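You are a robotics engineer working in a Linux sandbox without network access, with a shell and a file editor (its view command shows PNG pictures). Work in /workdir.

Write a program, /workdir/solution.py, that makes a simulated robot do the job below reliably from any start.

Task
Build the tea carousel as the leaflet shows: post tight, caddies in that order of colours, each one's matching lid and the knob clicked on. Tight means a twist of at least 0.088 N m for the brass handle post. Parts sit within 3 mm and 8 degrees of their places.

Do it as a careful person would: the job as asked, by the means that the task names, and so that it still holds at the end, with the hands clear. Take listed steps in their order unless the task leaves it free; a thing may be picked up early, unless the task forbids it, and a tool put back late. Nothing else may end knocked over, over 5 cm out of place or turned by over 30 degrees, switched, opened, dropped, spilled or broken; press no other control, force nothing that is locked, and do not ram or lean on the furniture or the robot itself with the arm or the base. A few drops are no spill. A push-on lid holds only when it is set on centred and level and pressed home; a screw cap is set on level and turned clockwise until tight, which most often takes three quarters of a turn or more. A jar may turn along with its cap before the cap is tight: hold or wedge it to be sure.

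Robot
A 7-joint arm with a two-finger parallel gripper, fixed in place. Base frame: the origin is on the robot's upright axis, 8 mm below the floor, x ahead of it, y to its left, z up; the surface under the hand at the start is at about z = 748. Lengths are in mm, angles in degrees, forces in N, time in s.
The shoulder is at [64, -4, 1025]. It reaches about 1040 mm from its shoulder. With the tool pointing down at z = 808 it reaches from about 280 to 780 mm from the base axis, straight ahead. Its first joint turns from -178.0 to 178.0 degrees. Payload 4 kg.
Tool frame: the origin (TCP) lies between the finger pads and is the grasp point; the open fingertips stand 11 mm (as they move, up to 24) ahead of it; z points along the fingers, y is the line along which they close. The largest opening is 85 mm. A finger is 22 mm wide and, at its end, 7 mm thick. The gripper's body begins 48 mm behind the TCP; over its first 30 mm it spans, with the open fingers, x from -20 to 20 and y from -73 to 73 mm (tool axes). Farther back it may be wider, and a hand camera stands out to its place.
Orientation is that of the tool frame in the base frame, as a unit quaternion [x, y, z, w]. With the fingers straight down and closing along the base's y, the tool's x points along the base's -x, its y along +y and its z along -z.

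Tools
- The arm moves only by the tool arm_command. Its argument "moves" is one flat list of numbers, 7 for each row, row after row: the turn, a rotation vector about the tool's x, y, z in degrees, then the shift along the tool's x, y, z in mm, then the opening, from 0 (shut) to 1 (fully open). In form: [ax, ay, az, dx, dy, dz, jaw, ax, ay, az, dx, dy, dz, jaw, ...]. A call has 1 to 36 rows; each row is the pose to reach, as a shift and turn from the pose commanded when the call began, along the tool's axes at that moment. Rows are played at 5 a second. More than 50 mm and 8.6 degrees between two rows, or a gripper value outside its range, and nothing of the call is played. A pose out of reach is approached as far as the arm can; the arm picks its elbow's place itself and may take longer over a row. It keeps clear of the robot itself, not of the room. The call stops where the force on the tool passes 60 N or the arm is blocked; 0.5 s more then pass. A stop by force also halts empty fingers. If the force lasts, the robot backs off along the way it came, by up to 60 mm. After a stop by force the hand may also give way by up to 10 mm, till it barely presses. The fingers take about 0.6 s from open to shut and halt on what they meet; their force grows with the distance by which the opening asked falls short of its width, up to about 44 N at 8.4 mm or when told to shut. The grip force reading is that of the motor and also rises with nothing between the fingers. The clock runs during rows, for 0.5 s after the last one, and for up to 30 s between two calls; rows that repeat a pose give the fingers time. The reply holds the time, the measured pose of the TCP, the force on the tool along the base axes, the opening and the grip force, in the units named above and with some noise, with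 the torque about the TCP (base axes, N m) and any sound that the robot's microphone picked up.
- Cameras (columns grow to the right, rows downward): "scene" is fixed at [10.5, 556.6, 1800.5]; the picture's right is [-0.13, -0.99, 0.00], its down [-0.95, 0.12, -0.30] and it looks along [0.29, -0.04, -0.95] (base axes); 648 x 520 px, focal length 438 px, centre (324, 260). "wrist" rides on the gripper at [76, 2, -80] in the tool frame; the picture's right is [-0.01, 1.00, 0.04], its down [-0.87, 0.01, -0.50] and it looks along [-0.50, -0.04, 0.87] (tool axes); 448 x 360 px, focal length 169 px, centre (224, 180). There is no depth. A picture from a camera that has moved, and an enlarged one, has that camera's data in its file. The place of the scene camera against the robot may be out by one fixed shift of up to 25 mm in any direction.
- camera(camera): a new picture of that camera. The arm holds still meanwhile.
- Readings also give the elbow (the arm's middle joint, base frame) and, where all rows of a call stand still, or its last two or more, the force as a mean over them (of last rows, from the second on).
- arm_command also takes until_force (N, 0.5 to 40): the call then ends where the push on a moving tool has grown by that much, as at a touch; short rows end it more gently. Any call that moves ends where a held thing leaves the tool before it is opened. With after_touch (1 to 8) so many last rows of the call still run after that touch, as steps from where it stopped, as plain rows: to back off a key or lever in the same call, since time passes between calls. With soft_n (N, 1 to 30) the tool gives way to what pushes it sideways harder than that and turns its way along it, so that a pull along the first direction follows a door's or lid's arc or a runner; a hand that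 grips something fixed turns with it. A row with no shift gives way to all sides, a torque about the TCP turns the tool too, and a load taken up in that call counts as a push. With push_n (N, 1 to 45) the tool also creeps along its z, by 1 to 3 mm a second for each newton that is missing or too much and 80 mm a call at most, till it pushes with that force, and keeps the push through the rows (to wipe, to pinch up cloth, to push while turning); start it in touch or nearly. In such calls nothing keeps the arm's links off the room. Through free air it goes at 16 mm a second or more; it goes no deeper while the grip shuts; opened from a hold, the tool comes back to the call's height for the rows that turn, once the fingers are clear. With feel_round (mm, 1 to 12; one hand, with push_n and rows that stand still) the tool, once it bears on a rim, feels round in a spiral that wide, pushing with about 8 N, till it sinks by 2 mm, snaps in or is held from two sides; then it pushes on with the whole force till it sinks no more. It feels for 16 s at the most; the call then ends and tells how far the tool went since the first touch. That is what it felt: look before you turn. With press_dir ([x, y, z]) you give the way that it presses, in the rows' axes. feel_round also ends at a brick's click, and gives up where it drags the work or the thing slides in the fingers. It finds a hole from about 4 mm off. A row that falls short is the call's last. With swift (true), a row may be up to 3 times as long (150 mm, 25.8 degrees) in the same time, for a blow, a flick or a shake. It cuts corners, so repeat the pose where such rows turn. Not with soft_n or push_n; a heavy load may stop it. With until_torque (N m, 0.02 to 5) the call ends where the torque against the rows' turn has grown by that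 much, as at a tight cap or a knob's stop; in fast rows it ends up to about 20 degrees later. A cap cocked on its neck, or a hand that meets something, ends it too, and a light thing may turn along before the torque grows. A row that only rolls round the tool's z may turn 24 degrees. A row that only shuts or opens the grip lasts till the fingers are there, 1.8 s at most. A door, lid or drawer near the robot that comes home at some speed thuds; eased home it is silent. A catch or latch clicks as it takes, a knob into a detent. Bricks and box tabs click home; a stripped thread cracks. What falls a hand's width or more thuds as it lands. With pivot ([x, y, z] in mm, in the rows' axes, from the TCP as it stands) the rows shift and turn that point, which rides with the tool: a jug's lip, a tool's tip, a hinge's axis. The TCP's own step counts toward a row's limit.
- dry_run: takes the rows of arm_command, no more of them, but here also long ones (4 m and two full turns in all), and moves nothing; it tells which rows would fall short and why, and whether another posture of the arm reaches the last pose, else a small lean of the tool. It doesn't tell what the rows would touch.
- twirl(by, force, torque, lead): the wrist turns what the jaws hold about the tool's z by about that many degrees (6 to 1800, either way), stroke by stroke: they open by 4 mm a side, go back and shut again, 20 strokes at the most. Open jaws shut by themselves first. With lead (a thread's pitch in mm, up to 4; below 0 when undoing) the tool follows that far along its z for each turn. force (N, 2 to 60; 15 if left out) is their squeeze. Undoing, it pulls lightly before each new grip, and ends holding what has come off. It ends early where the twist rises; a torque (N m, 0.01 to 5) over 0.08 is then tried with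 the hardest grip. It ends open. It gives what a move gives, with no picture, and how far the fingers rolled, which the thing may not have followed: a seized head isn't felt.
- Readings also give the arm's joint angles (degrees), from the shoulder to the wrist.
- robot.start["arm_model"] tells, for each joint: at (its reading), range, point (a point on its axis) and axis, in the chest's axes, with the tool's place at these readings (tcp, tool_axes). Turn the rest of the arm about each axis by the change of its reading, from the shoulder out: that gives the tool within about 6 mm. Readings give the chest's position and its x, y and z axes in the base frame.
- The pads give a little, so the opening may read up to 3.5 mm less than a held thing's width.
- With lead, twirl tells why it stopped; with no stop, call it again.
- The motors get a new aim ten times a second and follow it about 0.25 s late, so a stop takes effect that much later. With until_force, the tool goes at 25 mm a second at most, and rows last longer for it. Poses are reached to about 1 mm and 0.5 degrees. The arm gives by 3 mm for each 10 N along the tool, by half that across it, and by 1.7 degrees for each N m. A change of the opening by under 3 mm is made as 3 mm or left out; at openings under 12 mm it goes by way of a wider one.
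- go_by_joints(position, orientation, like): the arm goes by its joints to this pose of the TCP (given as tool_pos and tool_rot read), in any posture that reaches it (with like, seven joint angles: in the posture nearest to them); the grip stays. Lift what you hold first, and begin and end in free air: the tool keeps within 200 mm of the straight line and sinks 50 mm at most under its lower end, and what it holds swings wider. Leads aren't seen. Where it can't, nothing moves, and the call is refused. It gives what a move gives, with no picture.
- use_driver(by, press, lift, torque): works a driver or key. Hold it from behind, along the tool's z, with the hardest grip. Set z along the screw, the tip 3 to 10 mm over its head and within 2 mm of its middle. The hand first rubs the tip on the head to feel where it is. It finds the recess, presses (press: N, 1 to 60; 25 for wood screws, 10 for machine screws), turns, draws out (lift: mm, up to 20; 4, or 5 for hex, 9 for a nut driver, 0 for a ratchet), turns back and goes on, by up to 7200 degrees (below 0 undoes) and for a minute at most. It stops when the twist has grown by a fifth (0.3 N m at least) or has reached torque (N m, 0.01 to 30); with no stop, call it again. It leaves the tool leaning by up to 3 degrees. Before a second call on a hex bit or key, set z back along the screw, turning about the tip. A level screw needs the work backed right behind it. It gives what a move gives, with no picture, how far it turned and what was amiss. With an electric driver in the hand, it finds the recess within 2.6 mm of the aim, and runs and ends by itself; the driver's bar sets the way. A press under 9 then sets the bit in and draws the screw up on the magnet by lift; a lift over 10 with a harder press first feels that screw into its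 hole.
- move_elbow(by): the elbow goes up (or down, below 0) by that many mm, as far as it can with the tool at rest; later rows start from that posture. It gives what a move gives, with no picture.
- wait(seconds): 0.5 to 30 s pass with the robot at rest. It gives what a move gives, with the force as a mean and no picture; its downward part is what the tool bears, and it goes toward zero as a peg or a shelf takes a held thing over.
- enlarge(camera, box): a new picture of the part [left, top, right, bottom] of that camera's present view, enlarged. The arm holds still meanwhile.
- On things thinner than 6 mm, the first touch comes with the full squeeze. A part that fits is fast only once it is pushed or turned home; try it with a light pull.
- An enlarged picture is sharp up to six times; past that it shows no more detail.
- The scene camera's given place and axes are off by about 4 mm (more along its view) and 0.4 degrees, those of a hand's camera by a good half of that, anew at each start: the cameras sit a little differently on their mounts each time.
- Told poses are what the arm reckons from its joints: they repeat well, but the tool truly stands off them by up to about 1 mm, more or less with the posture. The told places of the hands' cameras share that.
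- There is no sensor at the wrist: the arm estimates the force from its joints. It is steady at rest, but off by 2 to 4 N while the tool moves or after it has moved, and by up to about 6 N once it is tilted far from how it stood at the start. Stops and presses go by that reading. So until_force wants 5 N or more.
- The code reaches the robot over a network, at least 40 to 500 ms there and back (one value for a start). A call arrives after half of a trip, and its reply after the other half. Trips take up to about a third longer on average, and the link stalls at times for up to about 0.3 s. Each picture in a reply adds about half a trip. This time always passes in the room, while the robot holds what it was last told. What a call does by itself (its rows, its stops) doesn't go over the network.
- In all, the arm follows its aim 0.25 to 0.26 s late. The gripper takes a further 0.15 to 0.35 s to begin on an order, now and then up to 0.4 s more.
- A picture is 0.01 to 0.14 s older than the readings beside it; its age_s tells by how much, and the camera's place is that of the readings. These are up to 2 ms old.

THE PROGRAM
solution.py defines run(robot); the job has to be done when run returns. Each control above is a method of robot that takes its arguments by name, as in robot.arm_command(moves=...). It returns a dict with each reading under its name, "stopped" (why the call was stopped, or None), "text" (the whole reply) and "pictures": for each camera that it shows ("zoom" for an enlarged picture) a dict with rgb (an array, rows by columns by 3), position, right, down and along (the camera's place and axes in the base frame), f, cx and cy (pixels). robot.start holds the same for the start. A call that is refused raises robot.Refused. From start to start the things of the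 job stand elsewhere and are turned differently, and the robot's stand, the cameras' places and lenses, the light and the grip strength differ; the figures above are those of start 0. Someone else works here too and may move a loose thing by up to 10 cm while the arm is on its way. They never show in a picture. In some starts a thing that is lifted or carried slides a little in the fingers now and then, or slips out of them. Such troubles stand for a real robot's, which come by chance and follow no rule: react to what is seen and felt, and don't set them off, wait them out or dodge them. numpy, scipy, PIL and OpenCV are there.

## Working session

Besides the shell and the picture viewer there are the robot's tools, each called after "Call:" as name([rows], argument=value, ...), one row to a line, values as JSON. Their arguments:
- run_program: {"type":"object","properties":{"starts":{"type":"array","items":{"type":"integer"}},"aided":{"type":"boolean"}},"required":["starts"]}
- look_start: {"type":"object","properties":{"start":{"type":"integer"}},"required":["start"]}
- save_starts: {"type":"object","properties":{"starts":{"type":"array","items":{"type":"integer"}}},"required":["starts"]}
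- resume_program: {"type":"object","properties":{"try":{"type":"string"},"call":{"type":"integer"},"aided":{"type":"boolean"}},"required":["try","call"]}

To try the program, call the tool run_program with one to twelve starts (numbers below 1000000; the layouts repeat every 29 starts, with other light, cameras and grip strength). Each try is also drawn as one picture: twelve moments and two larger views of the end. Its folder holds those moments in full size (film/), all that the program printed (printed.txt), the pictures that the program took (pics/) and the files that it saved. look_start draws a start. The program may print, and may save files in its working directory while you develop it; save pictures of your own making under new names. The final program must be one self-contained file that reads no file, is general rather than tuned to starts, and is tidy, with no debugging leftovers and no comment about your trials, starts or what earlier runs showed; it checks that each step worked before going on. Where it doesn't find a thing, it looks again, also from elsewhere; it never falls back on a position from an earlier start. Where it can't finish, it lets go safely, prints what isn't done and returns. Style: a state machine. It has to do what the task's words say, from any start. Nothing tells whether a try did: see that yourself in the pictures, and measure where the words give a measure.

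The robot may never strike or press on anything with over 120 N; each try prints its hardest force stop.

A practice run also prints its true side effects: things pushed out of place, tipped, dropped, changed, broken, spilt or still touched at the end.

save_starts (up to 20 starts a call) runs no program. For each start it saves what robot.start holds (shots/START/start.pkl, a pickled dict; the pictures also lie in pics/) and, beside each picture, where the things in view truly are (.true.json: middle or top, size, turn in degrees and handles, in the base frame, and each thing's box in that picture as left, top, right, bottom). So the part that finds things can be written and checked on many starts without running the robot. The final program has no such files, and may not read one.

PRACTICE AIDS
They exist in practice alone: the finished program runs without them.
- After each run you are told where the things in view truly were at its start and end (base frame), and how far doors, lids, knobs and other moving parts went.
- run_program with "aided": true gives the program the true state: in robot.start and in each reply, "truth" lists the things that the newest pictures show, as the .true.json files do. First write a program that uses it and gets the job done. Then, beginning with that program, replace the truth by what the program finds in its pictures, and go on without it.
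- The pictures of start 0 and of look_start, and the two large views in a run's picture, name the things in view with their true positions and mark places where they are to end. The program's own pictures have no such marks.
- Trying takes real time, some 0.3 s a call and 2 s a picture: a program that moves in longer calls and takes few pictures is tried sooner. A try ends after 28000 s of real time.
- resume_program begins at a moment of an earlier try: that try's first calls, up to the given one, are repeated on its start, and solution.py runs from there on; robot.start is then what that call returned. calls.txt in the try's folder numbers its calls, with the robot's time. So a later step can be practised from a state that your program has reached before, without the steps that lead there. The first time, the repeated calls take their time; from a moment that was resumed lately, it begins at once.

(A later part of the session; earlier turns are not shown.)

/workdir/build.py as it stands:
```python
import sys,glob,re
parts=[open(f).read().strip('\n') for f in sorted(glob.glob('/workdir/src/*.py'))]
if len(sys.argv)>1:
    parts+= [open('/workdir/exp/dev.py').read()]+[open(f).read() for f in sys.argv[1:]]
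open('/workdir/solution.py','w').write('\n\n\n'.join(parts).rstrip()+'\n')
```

View /workdir/tmp/a.png

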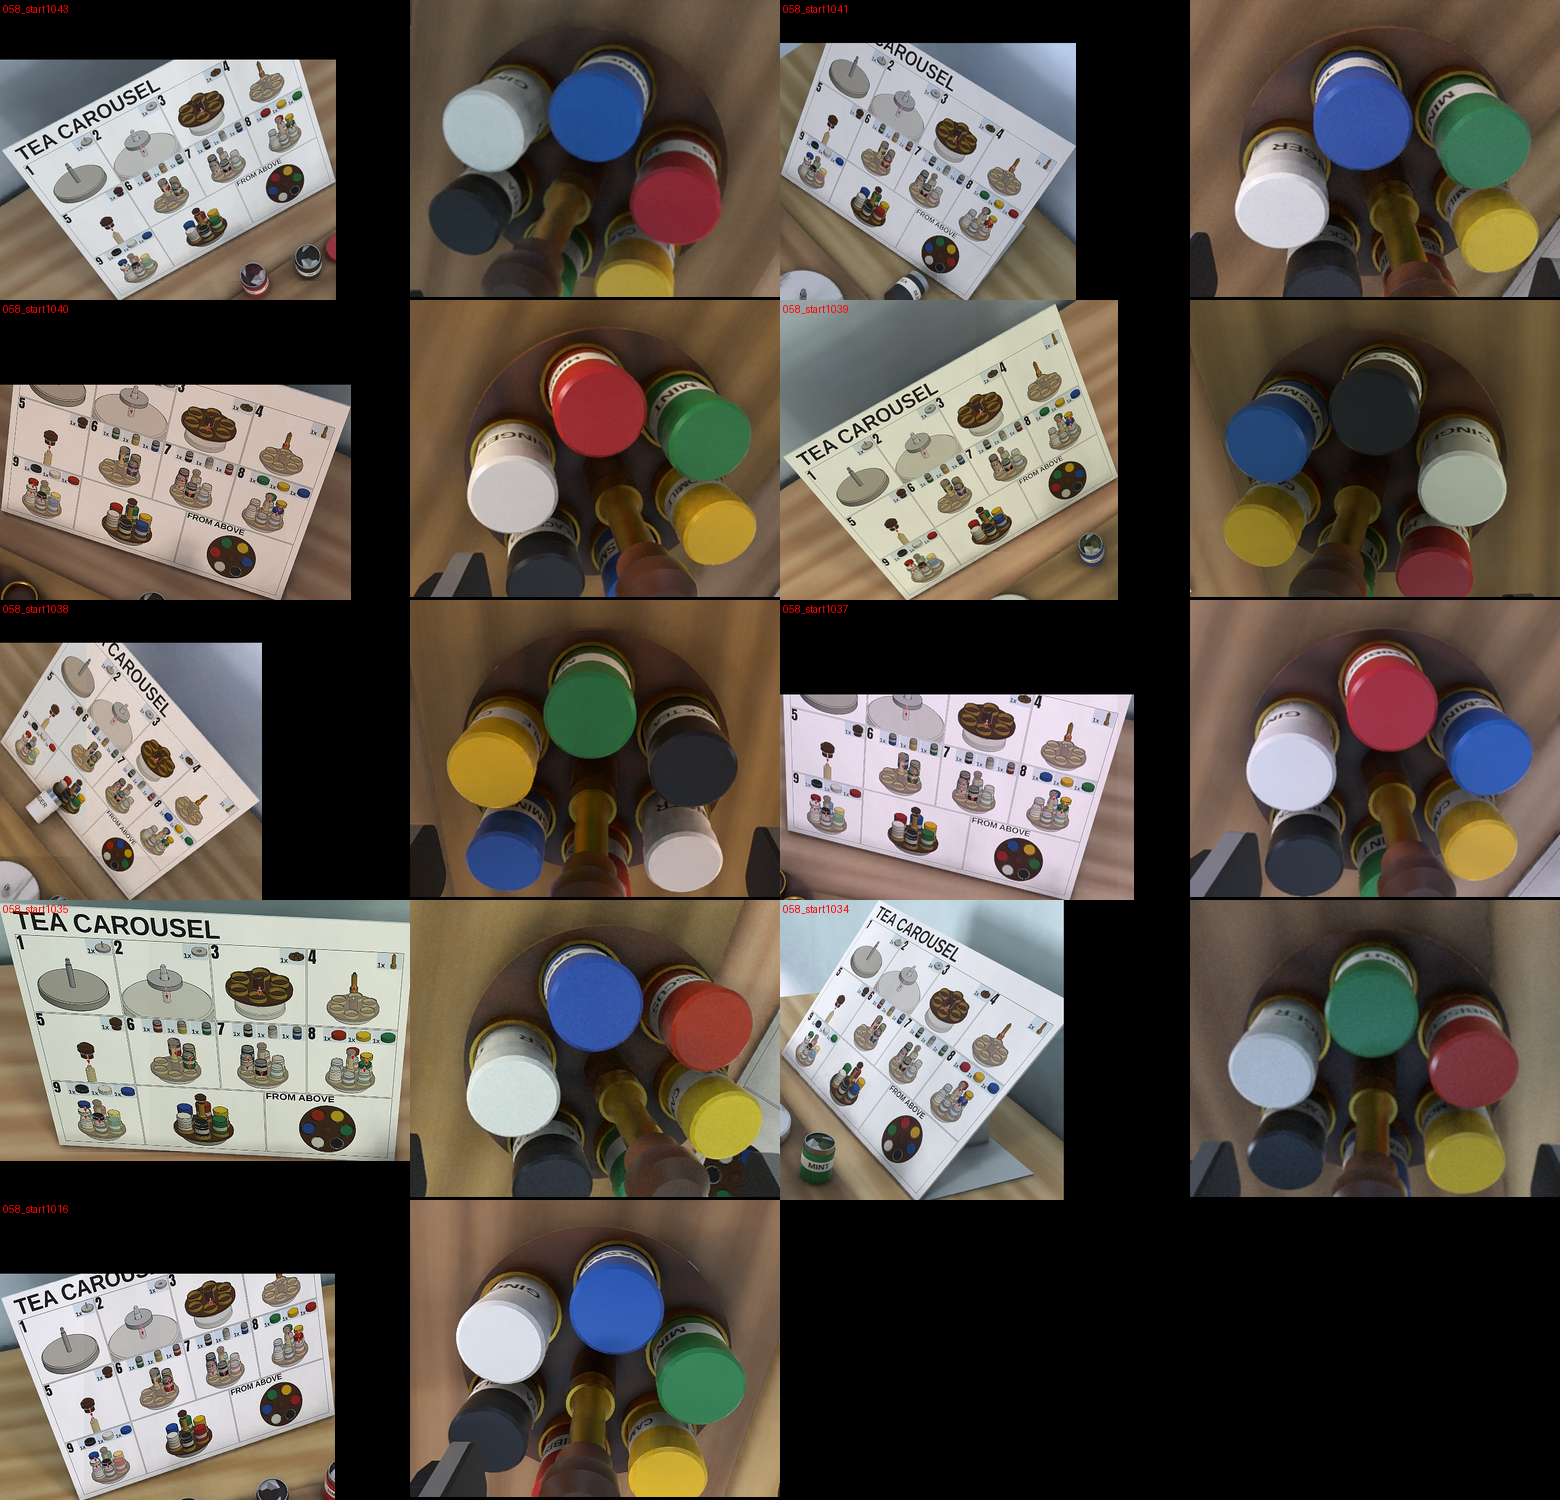

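Call:
run_program(starts=[1042,1071,1031,1033,1067,332], aided=true)

```text
start 1042: the program ran to its end; ended at 2169 s after 870 calls; force stops 0; side effects: none; picture: runs/060_start1042/film.png
truly, at the start (base frame, mm): marble carousel foot middle [344.0, 600.0, 787.0], turned -44.0 degrees; steel bearing middle [95.0, 710.0, 749.0], turned 53.0 degrees; wooden turntable middle [236.0, 796.0, 767.0], turned -122.0 degrees; blue tea caddy middle [583.0, 303.0, 765.0], turned -175.0 degrees; yellow tea caddy middle [481.0, 575.0, 774.0], turned -169.0 degrees; red tea caddy middle [512.0, 437.0, 774.0], turned -21.0 degrees; green tea caddy middle [414.0, 405.0, 774.0], turned -97.0 degrees; white tea caddy middle [500.0, 249.0, 765.0], turned 117.0 degrees; black tea caddy middle [370.0, 490.0, 774.0], turned 133.0 degrees; brass handle post middle [451.0, 674.0, 757.0], turned 76.0 degrees; wooden knob middle [414.0, 785.0, 752.0], turned 170.0 degrees; blue caddy lid middle [408.0, 316.0, 753.0], turned 52.0 degrees; yellow caddy lid middle [239.0, 492.0, 753.0], turned -113.0 degrees; red caddy lid middle [361.0, 431.0, 753.0], turned 33.0 degrees; green caddy lid middle [372.0, 361.0, 753.0], turned 45.0 degrees; white caddy lid middle [503.0, 345.0, 753.0], turned 118.0 degrees
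truly, at the end (base frame, mm): wooden turntable middle [347.0, 605.0, 793.0], turned 47.0 degrees; blue tea caddy middle [404.0, 590.0, 809.0], turned -160.0 degrees; yellow tea caddy middle [388.0, 647.0, 809.0], turned -101.0 degrees; red tea caddy middle [330.0, 662.0, 809.0], turned -38.0 degrees; green tea caddy middle [288.0, 618.0, 809.0], turned -37.0 degrees; white tea caddy middle [306.0, 562.0, 809.0], turned 39.0 degrees; black tea caddy middle [363.0, 548.0, 809.0], turned -51.0 degrees; brass handle post middle [346.0, 604.0, 853.0], turned 155.0 degrees; wooden knob middle [346.0, 604.0, 897.0], turned 69.0 degrees; blue caddy lid middle [404.0, 590.0, 835.0], turned 56.0 degrees; yellow caddy lid middle [388.0, 647.0, 835.0], turned -97.0 degrees; red caddy lid middle [330.0, 662.0, 835.0], turned -9.0 degrees; green caddy lid middle [288.0, 618.0, 835.0], turned -148.0 degrees; white caddy lid middle [305.0, 562.0, 836.0], turned 150.0 degrees; black caddy lid middle [363.0, 548.0, 835.0], turned -24.0 degrees; tea carousel board middle [340.0, 603.0, 741.0], turned -50.0 degrees
Colours, clockwise from above: red, yellow, blue, black, white, green
Setback in MOUNT (post): stopped in row 5: the held thing left the tool; the commanded pose is now the measured one
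The post took a twist of 0.51 N m.
Setback in MOUNT (yellow caddy): stopped in row 6: the held thing left the tool; the commanded pose is now the measured one
The carousel is built.

start 1071: the program ran to its end; ended at 1811 s after 788 calls; force stops 0; side effects: none; picture: runs/060_start1071/film.png
truly, at the start (base frame, mm): marble carousel foot middle [344.0, 600.0, 787.0], turned -44.0 degrees; steel bearing middle [95.0, 710.0, 749.0], turned 53.0 degrees; wooden turntable middle [236.0, 796.0, 767.0], turned -122.0 degrees; blue tea caddy middle [583.0, 303.0, 765.0], turned -175.0 degrees; yellow tea caddy middle [481.0, 575.0, 774.0], turned -169.0 degrees; red tea caddy middle [512.0, 437.0, 774.0], turned -21.0 degrees; green tea caddy middle [414.0, 405.0, 774.0], turned -97.0 degrees; white tea caddy middle [500.0, 249.0, 765.0], turned 117.0 degrees; black tea caddy middle [370.0, 490.0, 774.0], turned 133.0 degrees; brass handle post middle [451.0, 674.0, 757.0], turned 76.0 degrees; wooden knob middle [433.0, 793.0, 755.0], turned 38.0 degrees; blue caddy lid middle [408.0, 316.0, 753.0], turned 52.0 degrees; yellow caddy lid middle [239.0, 492.0, 753.0], turned -113.0 degrees; red caddy lid middle [361.0, 431.0, 753.0], turned 33.0 degrees; green caddy lid middle [372.0, 361.0, 753.0], turned 45.0 degrees; white caddy lid middle [503.0, 345.0, 753.0], turned 118.0 degrees
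truly, at the end (base frame, mm): wooden turntable middle [345.0, 601.0, 793.0], turned -20.0 degrees; blue tea caddy middle [400.0, 581.0, 809.0], turned -2.0 degrees; red tea caddy middle [336.0, 660.0, 809.0], turned -15.0 degrees; green tea caddy middle [290.0, 622.0, 809.0], turned 46.0 degrees; white tea caddy middle [299.0, 564.0, 809.0], turned 63.0 degrees; black tea caddy middle [355.0, 544.0, 809.0], turned 125.0 degrees; brass handle post middle [344.0, 601.0, 853.0], turned 95.0 degrees; wooden knob middle [344.0, 601.0, 897.0], turned 53.0 degrees; blue caddy lid middle [400.0, 581.0, 835.0], turned -131.0 degrees; yellow caddy lid middle [391.0, 639.0, 835.0], turned -102.0 degrees; red caddy lid middle [336.0, 660.0, 835.0], turned -16.0 degrees; green caddy lid middle [290.0, 622.0, 835.0], turned -138.0 degrees; white caddy lid middle [299.0, 564.0, 835.0], turned 144.0 degrees; black caddy lid middle [355.0, 544.0, 835.0], turned -13.0 degrees; tea carousel board middle [340.0, 602.0, 741.0], turned -50.0 degrees; tea carousel leaflet middle [646.0, 757.0, 870.0], turned -39.0 degrees
Colours, clockwise from above: red, yellow, blue, black, white, green
The post took a twist of 0.81 N m.
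The carousel is built.

start 1031: the program ran to its end; ended at 1645 s after 691 calls; force stops 0; side effects: none; picture: runs/060_start1031/film.png
truly, at the start (base frame, mm): marble carousel foot middle [285.0, 555.0, 784.0], turned 34.0 degrees; steel bearing middle [74.0, 651.0, 748.0], turned 62.0 degrees; wooden turntable middle [169.0, 736.0, 764.0], turned -96.0 degrees; green tea caddy middle [608.0, 269.0, 756.0], turned 35.0 degrees; yellow tea caddy middle [536.0, 391.0, 772.0], turned -36.0 degrees; blue tea caddy middle [419.0, 504.0, 772.0], turned 66.0 degrees; red tea caddy middle [409.0, 252.0, 772.0], turned -109.0 degrees; white tea caddy middle [264.0, 416.0, 772.0], turned 17.0 degrees; black tea caddy middle [411.0, 597.0, 772.0], turned -11.0 degrees; brass handle post middle [133.0, 579.0, 781.0], turned -7.0 degrees; wooden knob middle [152.0, 511.0, 758.0], turned -16.0 degrees; green caddy lid middle [484.0, 546.0, 751.0], turned -128.0 degrees; yellow caddy lid middle [540.0, 190.0, 743.0], turned 175.0 degrees; blue caddy lid middle [566.0, 501.0, 750.0], turned 22.0 degrees; red caddy lid middle [623.0, 370.0, 751.0], turned -110.0 degrees; white caddy lid middle [483.0, 145.0, 743.0], turned -38.0 degrees
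truly, at the end (base frame, mm): wooden turntable middle [287.0, 558.0, 790.0], turned -58.0 degrees; green tea caddy middle [318.0, 510.0, 805.0], turned 10.0 degrees; yellow tea caddy middle [345.0, 561.0, 805.0], turned 162.0 degrees; blue tea caddy middle [314.0, 609.0, 805.0], turned 143.0 degrees; red tea caddy middle [255.0, 607.0, 805.0], turned -135.0 degrees; white tea caddy middle [230.0, 555.0, 805.0], turned -54.0 degrees; black tea caddy middle [260.0, 508.0, 805.0], turned 8.0 degrees; brass handle post middle [287.0, 559.0, 849.0], turned -63.0 degrees; wooden knob middle [287.0, 559.0, 892.0], turned 21.0 degrees; green caddy lid middle [318.0, 510.0, 831.0], turned -130.0 degrees; yellow caddy lid middle [345.0, 561.0, 831.0], turned -156.0 degrees; blue caddy lid middle [314.0, 609.0, 831.0], turned -73.0 degrees; red caddy lid middle [255.0, 607.0, 831.0], turned -89.0 degrees; white caddy lid middle [230.0, 555.0, 831.0], turned -179.0 degrees; black caddy lid middle [260.0, 508.0, 831.0], turned 34.0 degrees; tea carousel board middle [322.0, 530.0, 740.0], turned -47.0 degrees
Colours, clockwise from above: blue, yellow, green, black, white, red
The post took a twist of 0.37 N m.
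The carousel is built.

start 1033: the program ran to its end; ended at 1922 s after 818 calls; force stops 0; side effects: none; picture: runs/060_start1033/film.png
truly, at the start (base frame, mm): marble carousel foot middle [334.0, 560.0, 802.0], turned -49.0 degrees; steel bearing middle [65.0, 662.0, 761.0], turned 147.0 degrees; wooden turntable middle [185.0, 784.0, 780.0], turned 71.0 degrees; red tea caddy middle [504.0, 297.0, 788.0], turned 134.0 degrees; yellow tea caddy middle [525.0, 478.0, 788.0], turned -105.0 degrees; green tea caddy middle [449.0, 498.0, 788.0], turned 6.0 degrees; blue tea caddy middle [655.0, 362.0, 771.0], turned -141.0 degrees; white tea caddy middle [467.0, 629.0, 788.0], turned -142.0 degrees; black tea caddy middle [548.0, 603.0, 786.0], turned -128.0 degrees; brass handle post middle [274.0, 442.0, 769.0], turned 162.0 degrees; wooden knob middle [224.0, 489.0, 773.0], turned -118.0 degrees; red caddy lid middle [360.0, 696.0, 765.0], turned 5.0 degrees; yellow caddy lid middle [419.0, 362.0, 765.0], turned -59.0 degrees; green caddy lid middle [488.0, 195.0, 756.0], turned 36.0 degrees; blue caddy lid middle [342.0, 367.0, 765.0], turned -56.0 degrees; white caddy lid middle [382.0, 298.0, 765.0], turned 121.0 degrees
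truly, at the end (base frame, mm): wooden turntable middle [335.0, 563.0, 809.0], turned 24.0 degrees; red tea caddy middle [387.0, 524.0, 826.0], turned -88.0 degrees; yellow tea caddy middle [394.0, 589.0, 826.0], turned -147.0 degrees; green tea caddy middle [342.0, 627.0, 826.0], turned -108.0 degrees; blue tea caddy middle [282.0, 601.0, 826.0], turned -90.0 degrees; white tea caddy middle [276.0, 536.0, 826.0], turned -150.0 degrees; black tea caddy middle [329.0, 499.0, 826.0], turned -16.0 degrees; brass handle post middle [335.0, 563.0, 875.0], turned -25.0 degrees; wooden knob middle [335.0, 563.0, 922.0], turned 121.0 degrees; red caddy lid middle [387.0, 524.0, 855.0], turned -88.0 degrees; yellow caddy lid middle [394.0, 589.0, 855.0], turned -94.0 degrees; green caddy lid middle [342.0, 627.0, 855.0], turned -119.0 degrees; blue caddy lid middle [282.0, 601.0, 855.0], turned 91.0 degrees; white caddy lid middle [276.0, 536.0, 855.0], turned 146.0 degrees; black caddy lid middle [329.0, 499.0, 855.0], turned -4.0 degrees; tea carousel board middle [307.0, 579.0, 753.0], turned -46.0 degrees
Colours, clockwise from above: green, yellow, red, black, white, blue
The post took a twist of 0.61 N m.
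The carousel is built.

start 1067: the program ran to its end; ended at 1815 s after 790 calls; force stops 0; side effects: none; picture: runs/060_start1067/film.png
truly, at the start (base frame, mm): marble carousel foot middle [268.0, 579.0, 799.0], turned -44.0 degrees; steel bearing middle [-79.0, 772.0, 757.0], turned -172.0 degrees; wooden turntable middle [153.0, 785.0, 778.0], turned 179.0 degrees; green tea caddy middle [246.0, 382.0, 786.0], turned 80.0 degrees; yellow tea caddy middle [588.0, 359.0, 777.0], turned 108.0 degrees; blue tea caddy middle [366.0, 550.0, 786.0], turned 127.0 degrees; red tea caddy middle [404.0, 433.0, 786.0], turned 173.0 degrees; white tea caddy middle [331.0, 754.0, 769.0], turned 126.0 degrees; black tea caddy middle [465.0, 244.0, 777.0], turned 26.0 degrees; brass handle post middle [7.0, 647.0, 767.0], turned -72.0 degrees; wooden knob middle [66.0, 677.0, 772.0], turned 92.0 degrees; green caddy lid middle [114.0, 531.0, 764.0], turned 150.0 degrees; yellow caddy lid middle [403.0, 192.0, 755.0], turned 111.0 degrees; blue caddy lid middle [159.0, 448.0, 764.0], turned 34.0 degrees; red caddy lid middle [481.0, 539.0, 762.0], turned 37.0 degrees; white caddy lid middle [521.0, 426.0, 764.0], turned 110.0 degrees
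truly, at the end (base frame, mm): wooden turntable middle [268.0, 580.0, 805.0], turned -105.0 degrees; green tea caddy middle [312.0, 538.0, 821.0], turned -10.0 degrees; yellow tea caddy middle [327.0, 597.0, 821.0], turned 59.0 degrees; blue tea caddy middle [284.0, 639.0, 821.0], turned 169.0 degrees; red tea caddy middle [225.0, 622.0, 821.0], turned 144.0 degrees; white tea caddy middle [210.0, 565.0, 821.0], turned -84.0 degrees; black tea caddy middle [253.0, 522.0, 821.0], turned 98.0 degrees; brass handle post middle [268.0, 580.0, 867.0], turned -44.0 degrees; wooden knob middle [268.0, 580.0, 912.0], turned 77.0 degrees; green caddy lid middle [312.0, 538.0, 848.0], turned 19.0 degrees; yellow caddy lid middle [327.0, 597.0, 848.0], turned -5.0 degrees; blue caddy lid middle [284.0, 639.0, 848.0], turned -54.0 degrees; red caddy lid middle [225.0, 622.0, 848.0], turned 12.0 degrees; white caddy lid middle [210.0, 565.0, 848.0], turned 128.0 degrees; black caddy lid middle [253.0, 522.0, 848.0], turned 70.0 degrees; tea carousel board middle [246.0, 577.0, 752.0], turned -51.0 degrees
Colours, clockwise from above: blue, yellow, green, black, white, red
The post took a twist of 0.69 N m.
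The carousel is built.

start 332: the program ran to its end; ended at 1750 s after 745 calls; force stops 0; side effects: none; picture: runs/060_start332/film.png
truly, at the start (base frame, mm): marble carousel foot middle [616.0, 275.0, 784.0], turned -67.0 degrees; steel bearing middle [406.0, 565.0, 747.0], turned -54.0 degrees; wooden turntable middle [575.0, 474.0, 764.0], turned -92.0 degrees; green tea caddy middle [686.0, -119.0, 763.0], turned -108.0 degrees; yellow tea caddy middle [514.0, -127.0, 763.0], turned 55.0 degrees; red tea caddy middle [683.0, 80.0, 772.0], turned -160.0 degrees; blue tea caddy middle [720.0, -4.0, 767.0], turned -4.0 degrees; white tea caddy middle [577.0, 127.0, 772.0], turned -79.0 degrees; black tea caddy middle [438.0, 247.0, 772.0], turned 103.0 degrees; brass handle post middle [405.0, 476.0, 754.0], turned 0.0 degrees; wooden knob middle [388.0, 382.0, 758.0], turned 144.0 degrees; green caddy lid middle [495.0, -28.0, 751.0], turned 101.0 degrees; yellow caddy lid middle [420.0, -121.0, 743.0], turned -111.0 degrees; red caddy lid middle [402.0, 70.0, 751.0], turned 58.0 degrees; blue caddy lid middle [486.0, 116.0, 751.0], turned -40.0 degrees; white caddy lid middle [585.0, 70.0, 751.0], turned 32.0 degrees
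truly, at the end (base frame, mm): wooden turntable middle [620.0, 275.0, 790.0], turned 99.0 degrees; green tea caddy middle [629.0, 218.0, 805.0], turned 105.0 degrees; red tea caddy middle [665.0, 311.0, 805.0], turned 162.0 degrees; blue tea caddy middle [610.0, 332.0, 805.0], turned -88.0 degrees; white tea caddy middle [566.0, 295.0, 805.0], turned -13.0 degrees; black tea caddy middle [576.0, 238.0, 805.0], turned -131.0 degrees; brass handle post middle [620.0, 276.0, 849.0], turned -64.0 degrees; wooden knob middle [620.0, 276.0, 892.0], turned 28.0 degrees; green caddy lid middle [629.0, 218.0, 831.0], turned 37.0 degrees; yellow caddy lid middle [674.0, 254.0, 831.0], turned 155.0 degrees; red caddy lid middle [665.0, 311.0, 831.0], turned 24.0 degrees; blue caddy lid middle [610.0, 332.0, 831.0], turned 122.0 degrees; white caddy lid middle [566.0, 295.0, 831.0], turned 75.0 degrees; black caddy lid middle [576.0, 238.0, 831.0], turned 93.0 degrees; tea carousel board middle [541.0, 262.0, 739.0], turned -89.0 degrees; tea carousel leaflet middle [873.0, 169.0, 868.0], turned -92.0 degrees
Colours, clockwise from above: red, yellow, green, black, white, blue
The post took a twist of 0.50 N m.
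The carousel is built.
```

```bash
cd /workdir && export OMP_NUM_THREADS=1 && python3 build.py && python3 tmp/lint.py; cp solution.py tmp/final_d.py; rm -rf tmp/src_061; cp -r src tmp/src_061; wc solution.py
```

```text
undefined run {'setback'}
2522 lines
  2521  14175 124014 solution.py
```

```bash
cd /workdir && cmp solution.py tmp/final_d.py && echo same && grep -n -i -E "truth|open\(|import |start ?[0-9]|debug|TODO|log\.txt|pickle" solution.py | head -40; python3 -c "
for n in range(2001,2031): print(n, n%29, end=' | ')"; ls runs 2>/dev/null | tail -8; ls
```

```text
same
5:from collections import Counter, defaultdict
6:from contextlib import suppress
7:from copy import copy
8:from dataclasses import dataclass, replace
9:from enum import Enum, auto
10:from functools import lru_cache, reduce
11:from itertools import product, takewhile
13:import cv2
14:import numpy as np
15:from scipy import ndimage
16:from scipy.optimize import least_squares, linear_sum_assignment
17:from scipy.spatial.transform import Rotation
2001 0 | 2002 1 | 2003 2 | 2004 3 | 2005 4 | 2006 5 | 2007 6 | 2008 7 | 2009 8 | 2010 9 | 2011 10 | 2012 11 | 2013 12 | 2014 13 | 2015 14 | 2016 15 | 2017 16 | 2018 17 | 2019 18 | 2020 19 | 2021 20 | 2022 21 | 2023 22 | 2024 23 | 2025 24 | 2026 25 | 2027 26 | 2028 27 | 2029 28 | 2030 0 | 058_start1042
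058_start1043
060_start1031
060_start1033
060_start1042
060_start1067
060_start1071
060_start332
build.py
exp
pics
runs
shots
solution.py
src
start0
tmp
```

```bash
cd /workdir && sed -n 1,140p solution.py; df -h /workdir | tail -1; free -m
```

```text
"""Builds the tea carousel: a state machine that looks, grips, sets and checks part by part.

Lengths are in mm, angles in degrees, forces in N; places are in the robot's base frame.
"""
from collections import Counter, defaultdict
from contextlib import suppress
from copy import copy
from dataclasses import dataclass, replace
from enum import Enum, auto
from functools import lru_cache, reduce
from itertools import product, takewhile

import cv2
import numpy as np
from scipy import ndimage
from scipy.optimize import least_squares, linear_sum_assignment
from scipy.spatial.transform import Rotation

UP = np.array([0.0, 0.0, 1.0])


class Setback(Exception):
    """A step did not work out; the state machine may look again and repeat it."""


# ---------------------------------------------------------------- geometry

def unit(v):
    v = np.asarray(v, float)
    return v / np.maximum(np.linalg.norm(v, axis=-1, keepdims=True), 1e-12)


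def length(v):
    return float(np.linalg.norm(v))


def flat(v):
    return np.array([v[0], v[1], 0.0])


def wrap(angle):
    return (angle + 180.0) % 360.0 - 180.0


def compass(angle):
    """The level unit vector(s) at this azimuth."""
    a = np.radians(angle)
    return np.stack([np.cos(a), np.sin(a), np.zeros_like(a)], -1)


def azimuth(v):
    return float(np.degrees(np.arctan2(v[1], v[0])))


def angle_between(a, b):
    return float(np.degrees(np.arccos(np.clip(unit(a) @ unit(b), -1, 1))))


def turn(vector):
    """The rotation matrix of a rotation vector in degrees."""
    return cv2.Rodrigues(np.radians(np.asarray(vector, float)))[0]


def turn_vector(matrix):
    return Rotation.from_matrix(matrix).as_rotvec(degrees=True)


def swing(a, b):
    """The shortest rotation vector that takes direction a to direction b."""
    axis = np.cross(a, b)
    if length(axis) < 1e-9:
        axis = across(a)[0]
    return unit(axis) * angle_between(a, b)


def across(axis):
    """Two unit vectors that make a right-handed frame with this axis."""
    seed = np.array([1.0, 0, 0]) if abs(axis[2]) > 0.7 else UP
    first = unit(seed - axis * (seed @ axis))
    return first, np.cross(axis, first)


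@dataclass
class Pose:
    """A frame: its origin and the matrix whose columns are its axes."""
    p: np.ndarray
    R: np.ndarray

    def outward(self, points):
        return np.asarray(points, float) @ self.R.T + self.p

    def inward(self, points):
        return (np.asarray(points, float) - self.p) @ self.R

    def __matmul__(self, other):
        return Pose(self.outward(other.p), self.R @ other.R)

    def inverse(self):
        return Pose(-self.p @ self.R, self.R.T)

    def shifted(self, by):
        return Pose(self.p + by, self.R)

    def raised(self, by):
        return self.shifted(UP * by)

    def at_height(self, z):
        return self.raised(z - self.p[2])

    def turned(self, vector, about):
        R = turn(vector)
        return Pose(about + R @ (self.p - about), R @ self.R)


def attitude(heading, lean=(0.0, 0.0, 0.0)):
    """Tool axes: fingers down, the camera's side toward heading, then leant by a rotation vector."""
    x = compass(heading)
    return turn(lean) @ np.column_stack([x, np.cross(-UP, x), -UP])


def heading_and_lean(R):
    lean = swing(-UP, R[:, 2])
    return azimuth(turn(-lean) @ R[:, 0]), lean


def cheapest(options, surcharge):
    """Of (cost, option) pairs, the one that costs least with its surcharge, which is only reckoned where needed."""
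    best = np.inf, None
    for cost, option in sorted(options, key=lambda pair: pair[0]):
        if cost >= best[0]:
            break
        cost += surcharge(option)
        if cost < best[0]:
            best = cost, option
    return best


# ---------------------------------------------------------------- the arm

FULL_OPENING = 85.0
/dev/vda        252G   10G   72G  13% /
               total        used        free      shared  buff/cache   available
Mem:            3984         327        3680          13         202        3657
Swap:              0           0           0
```

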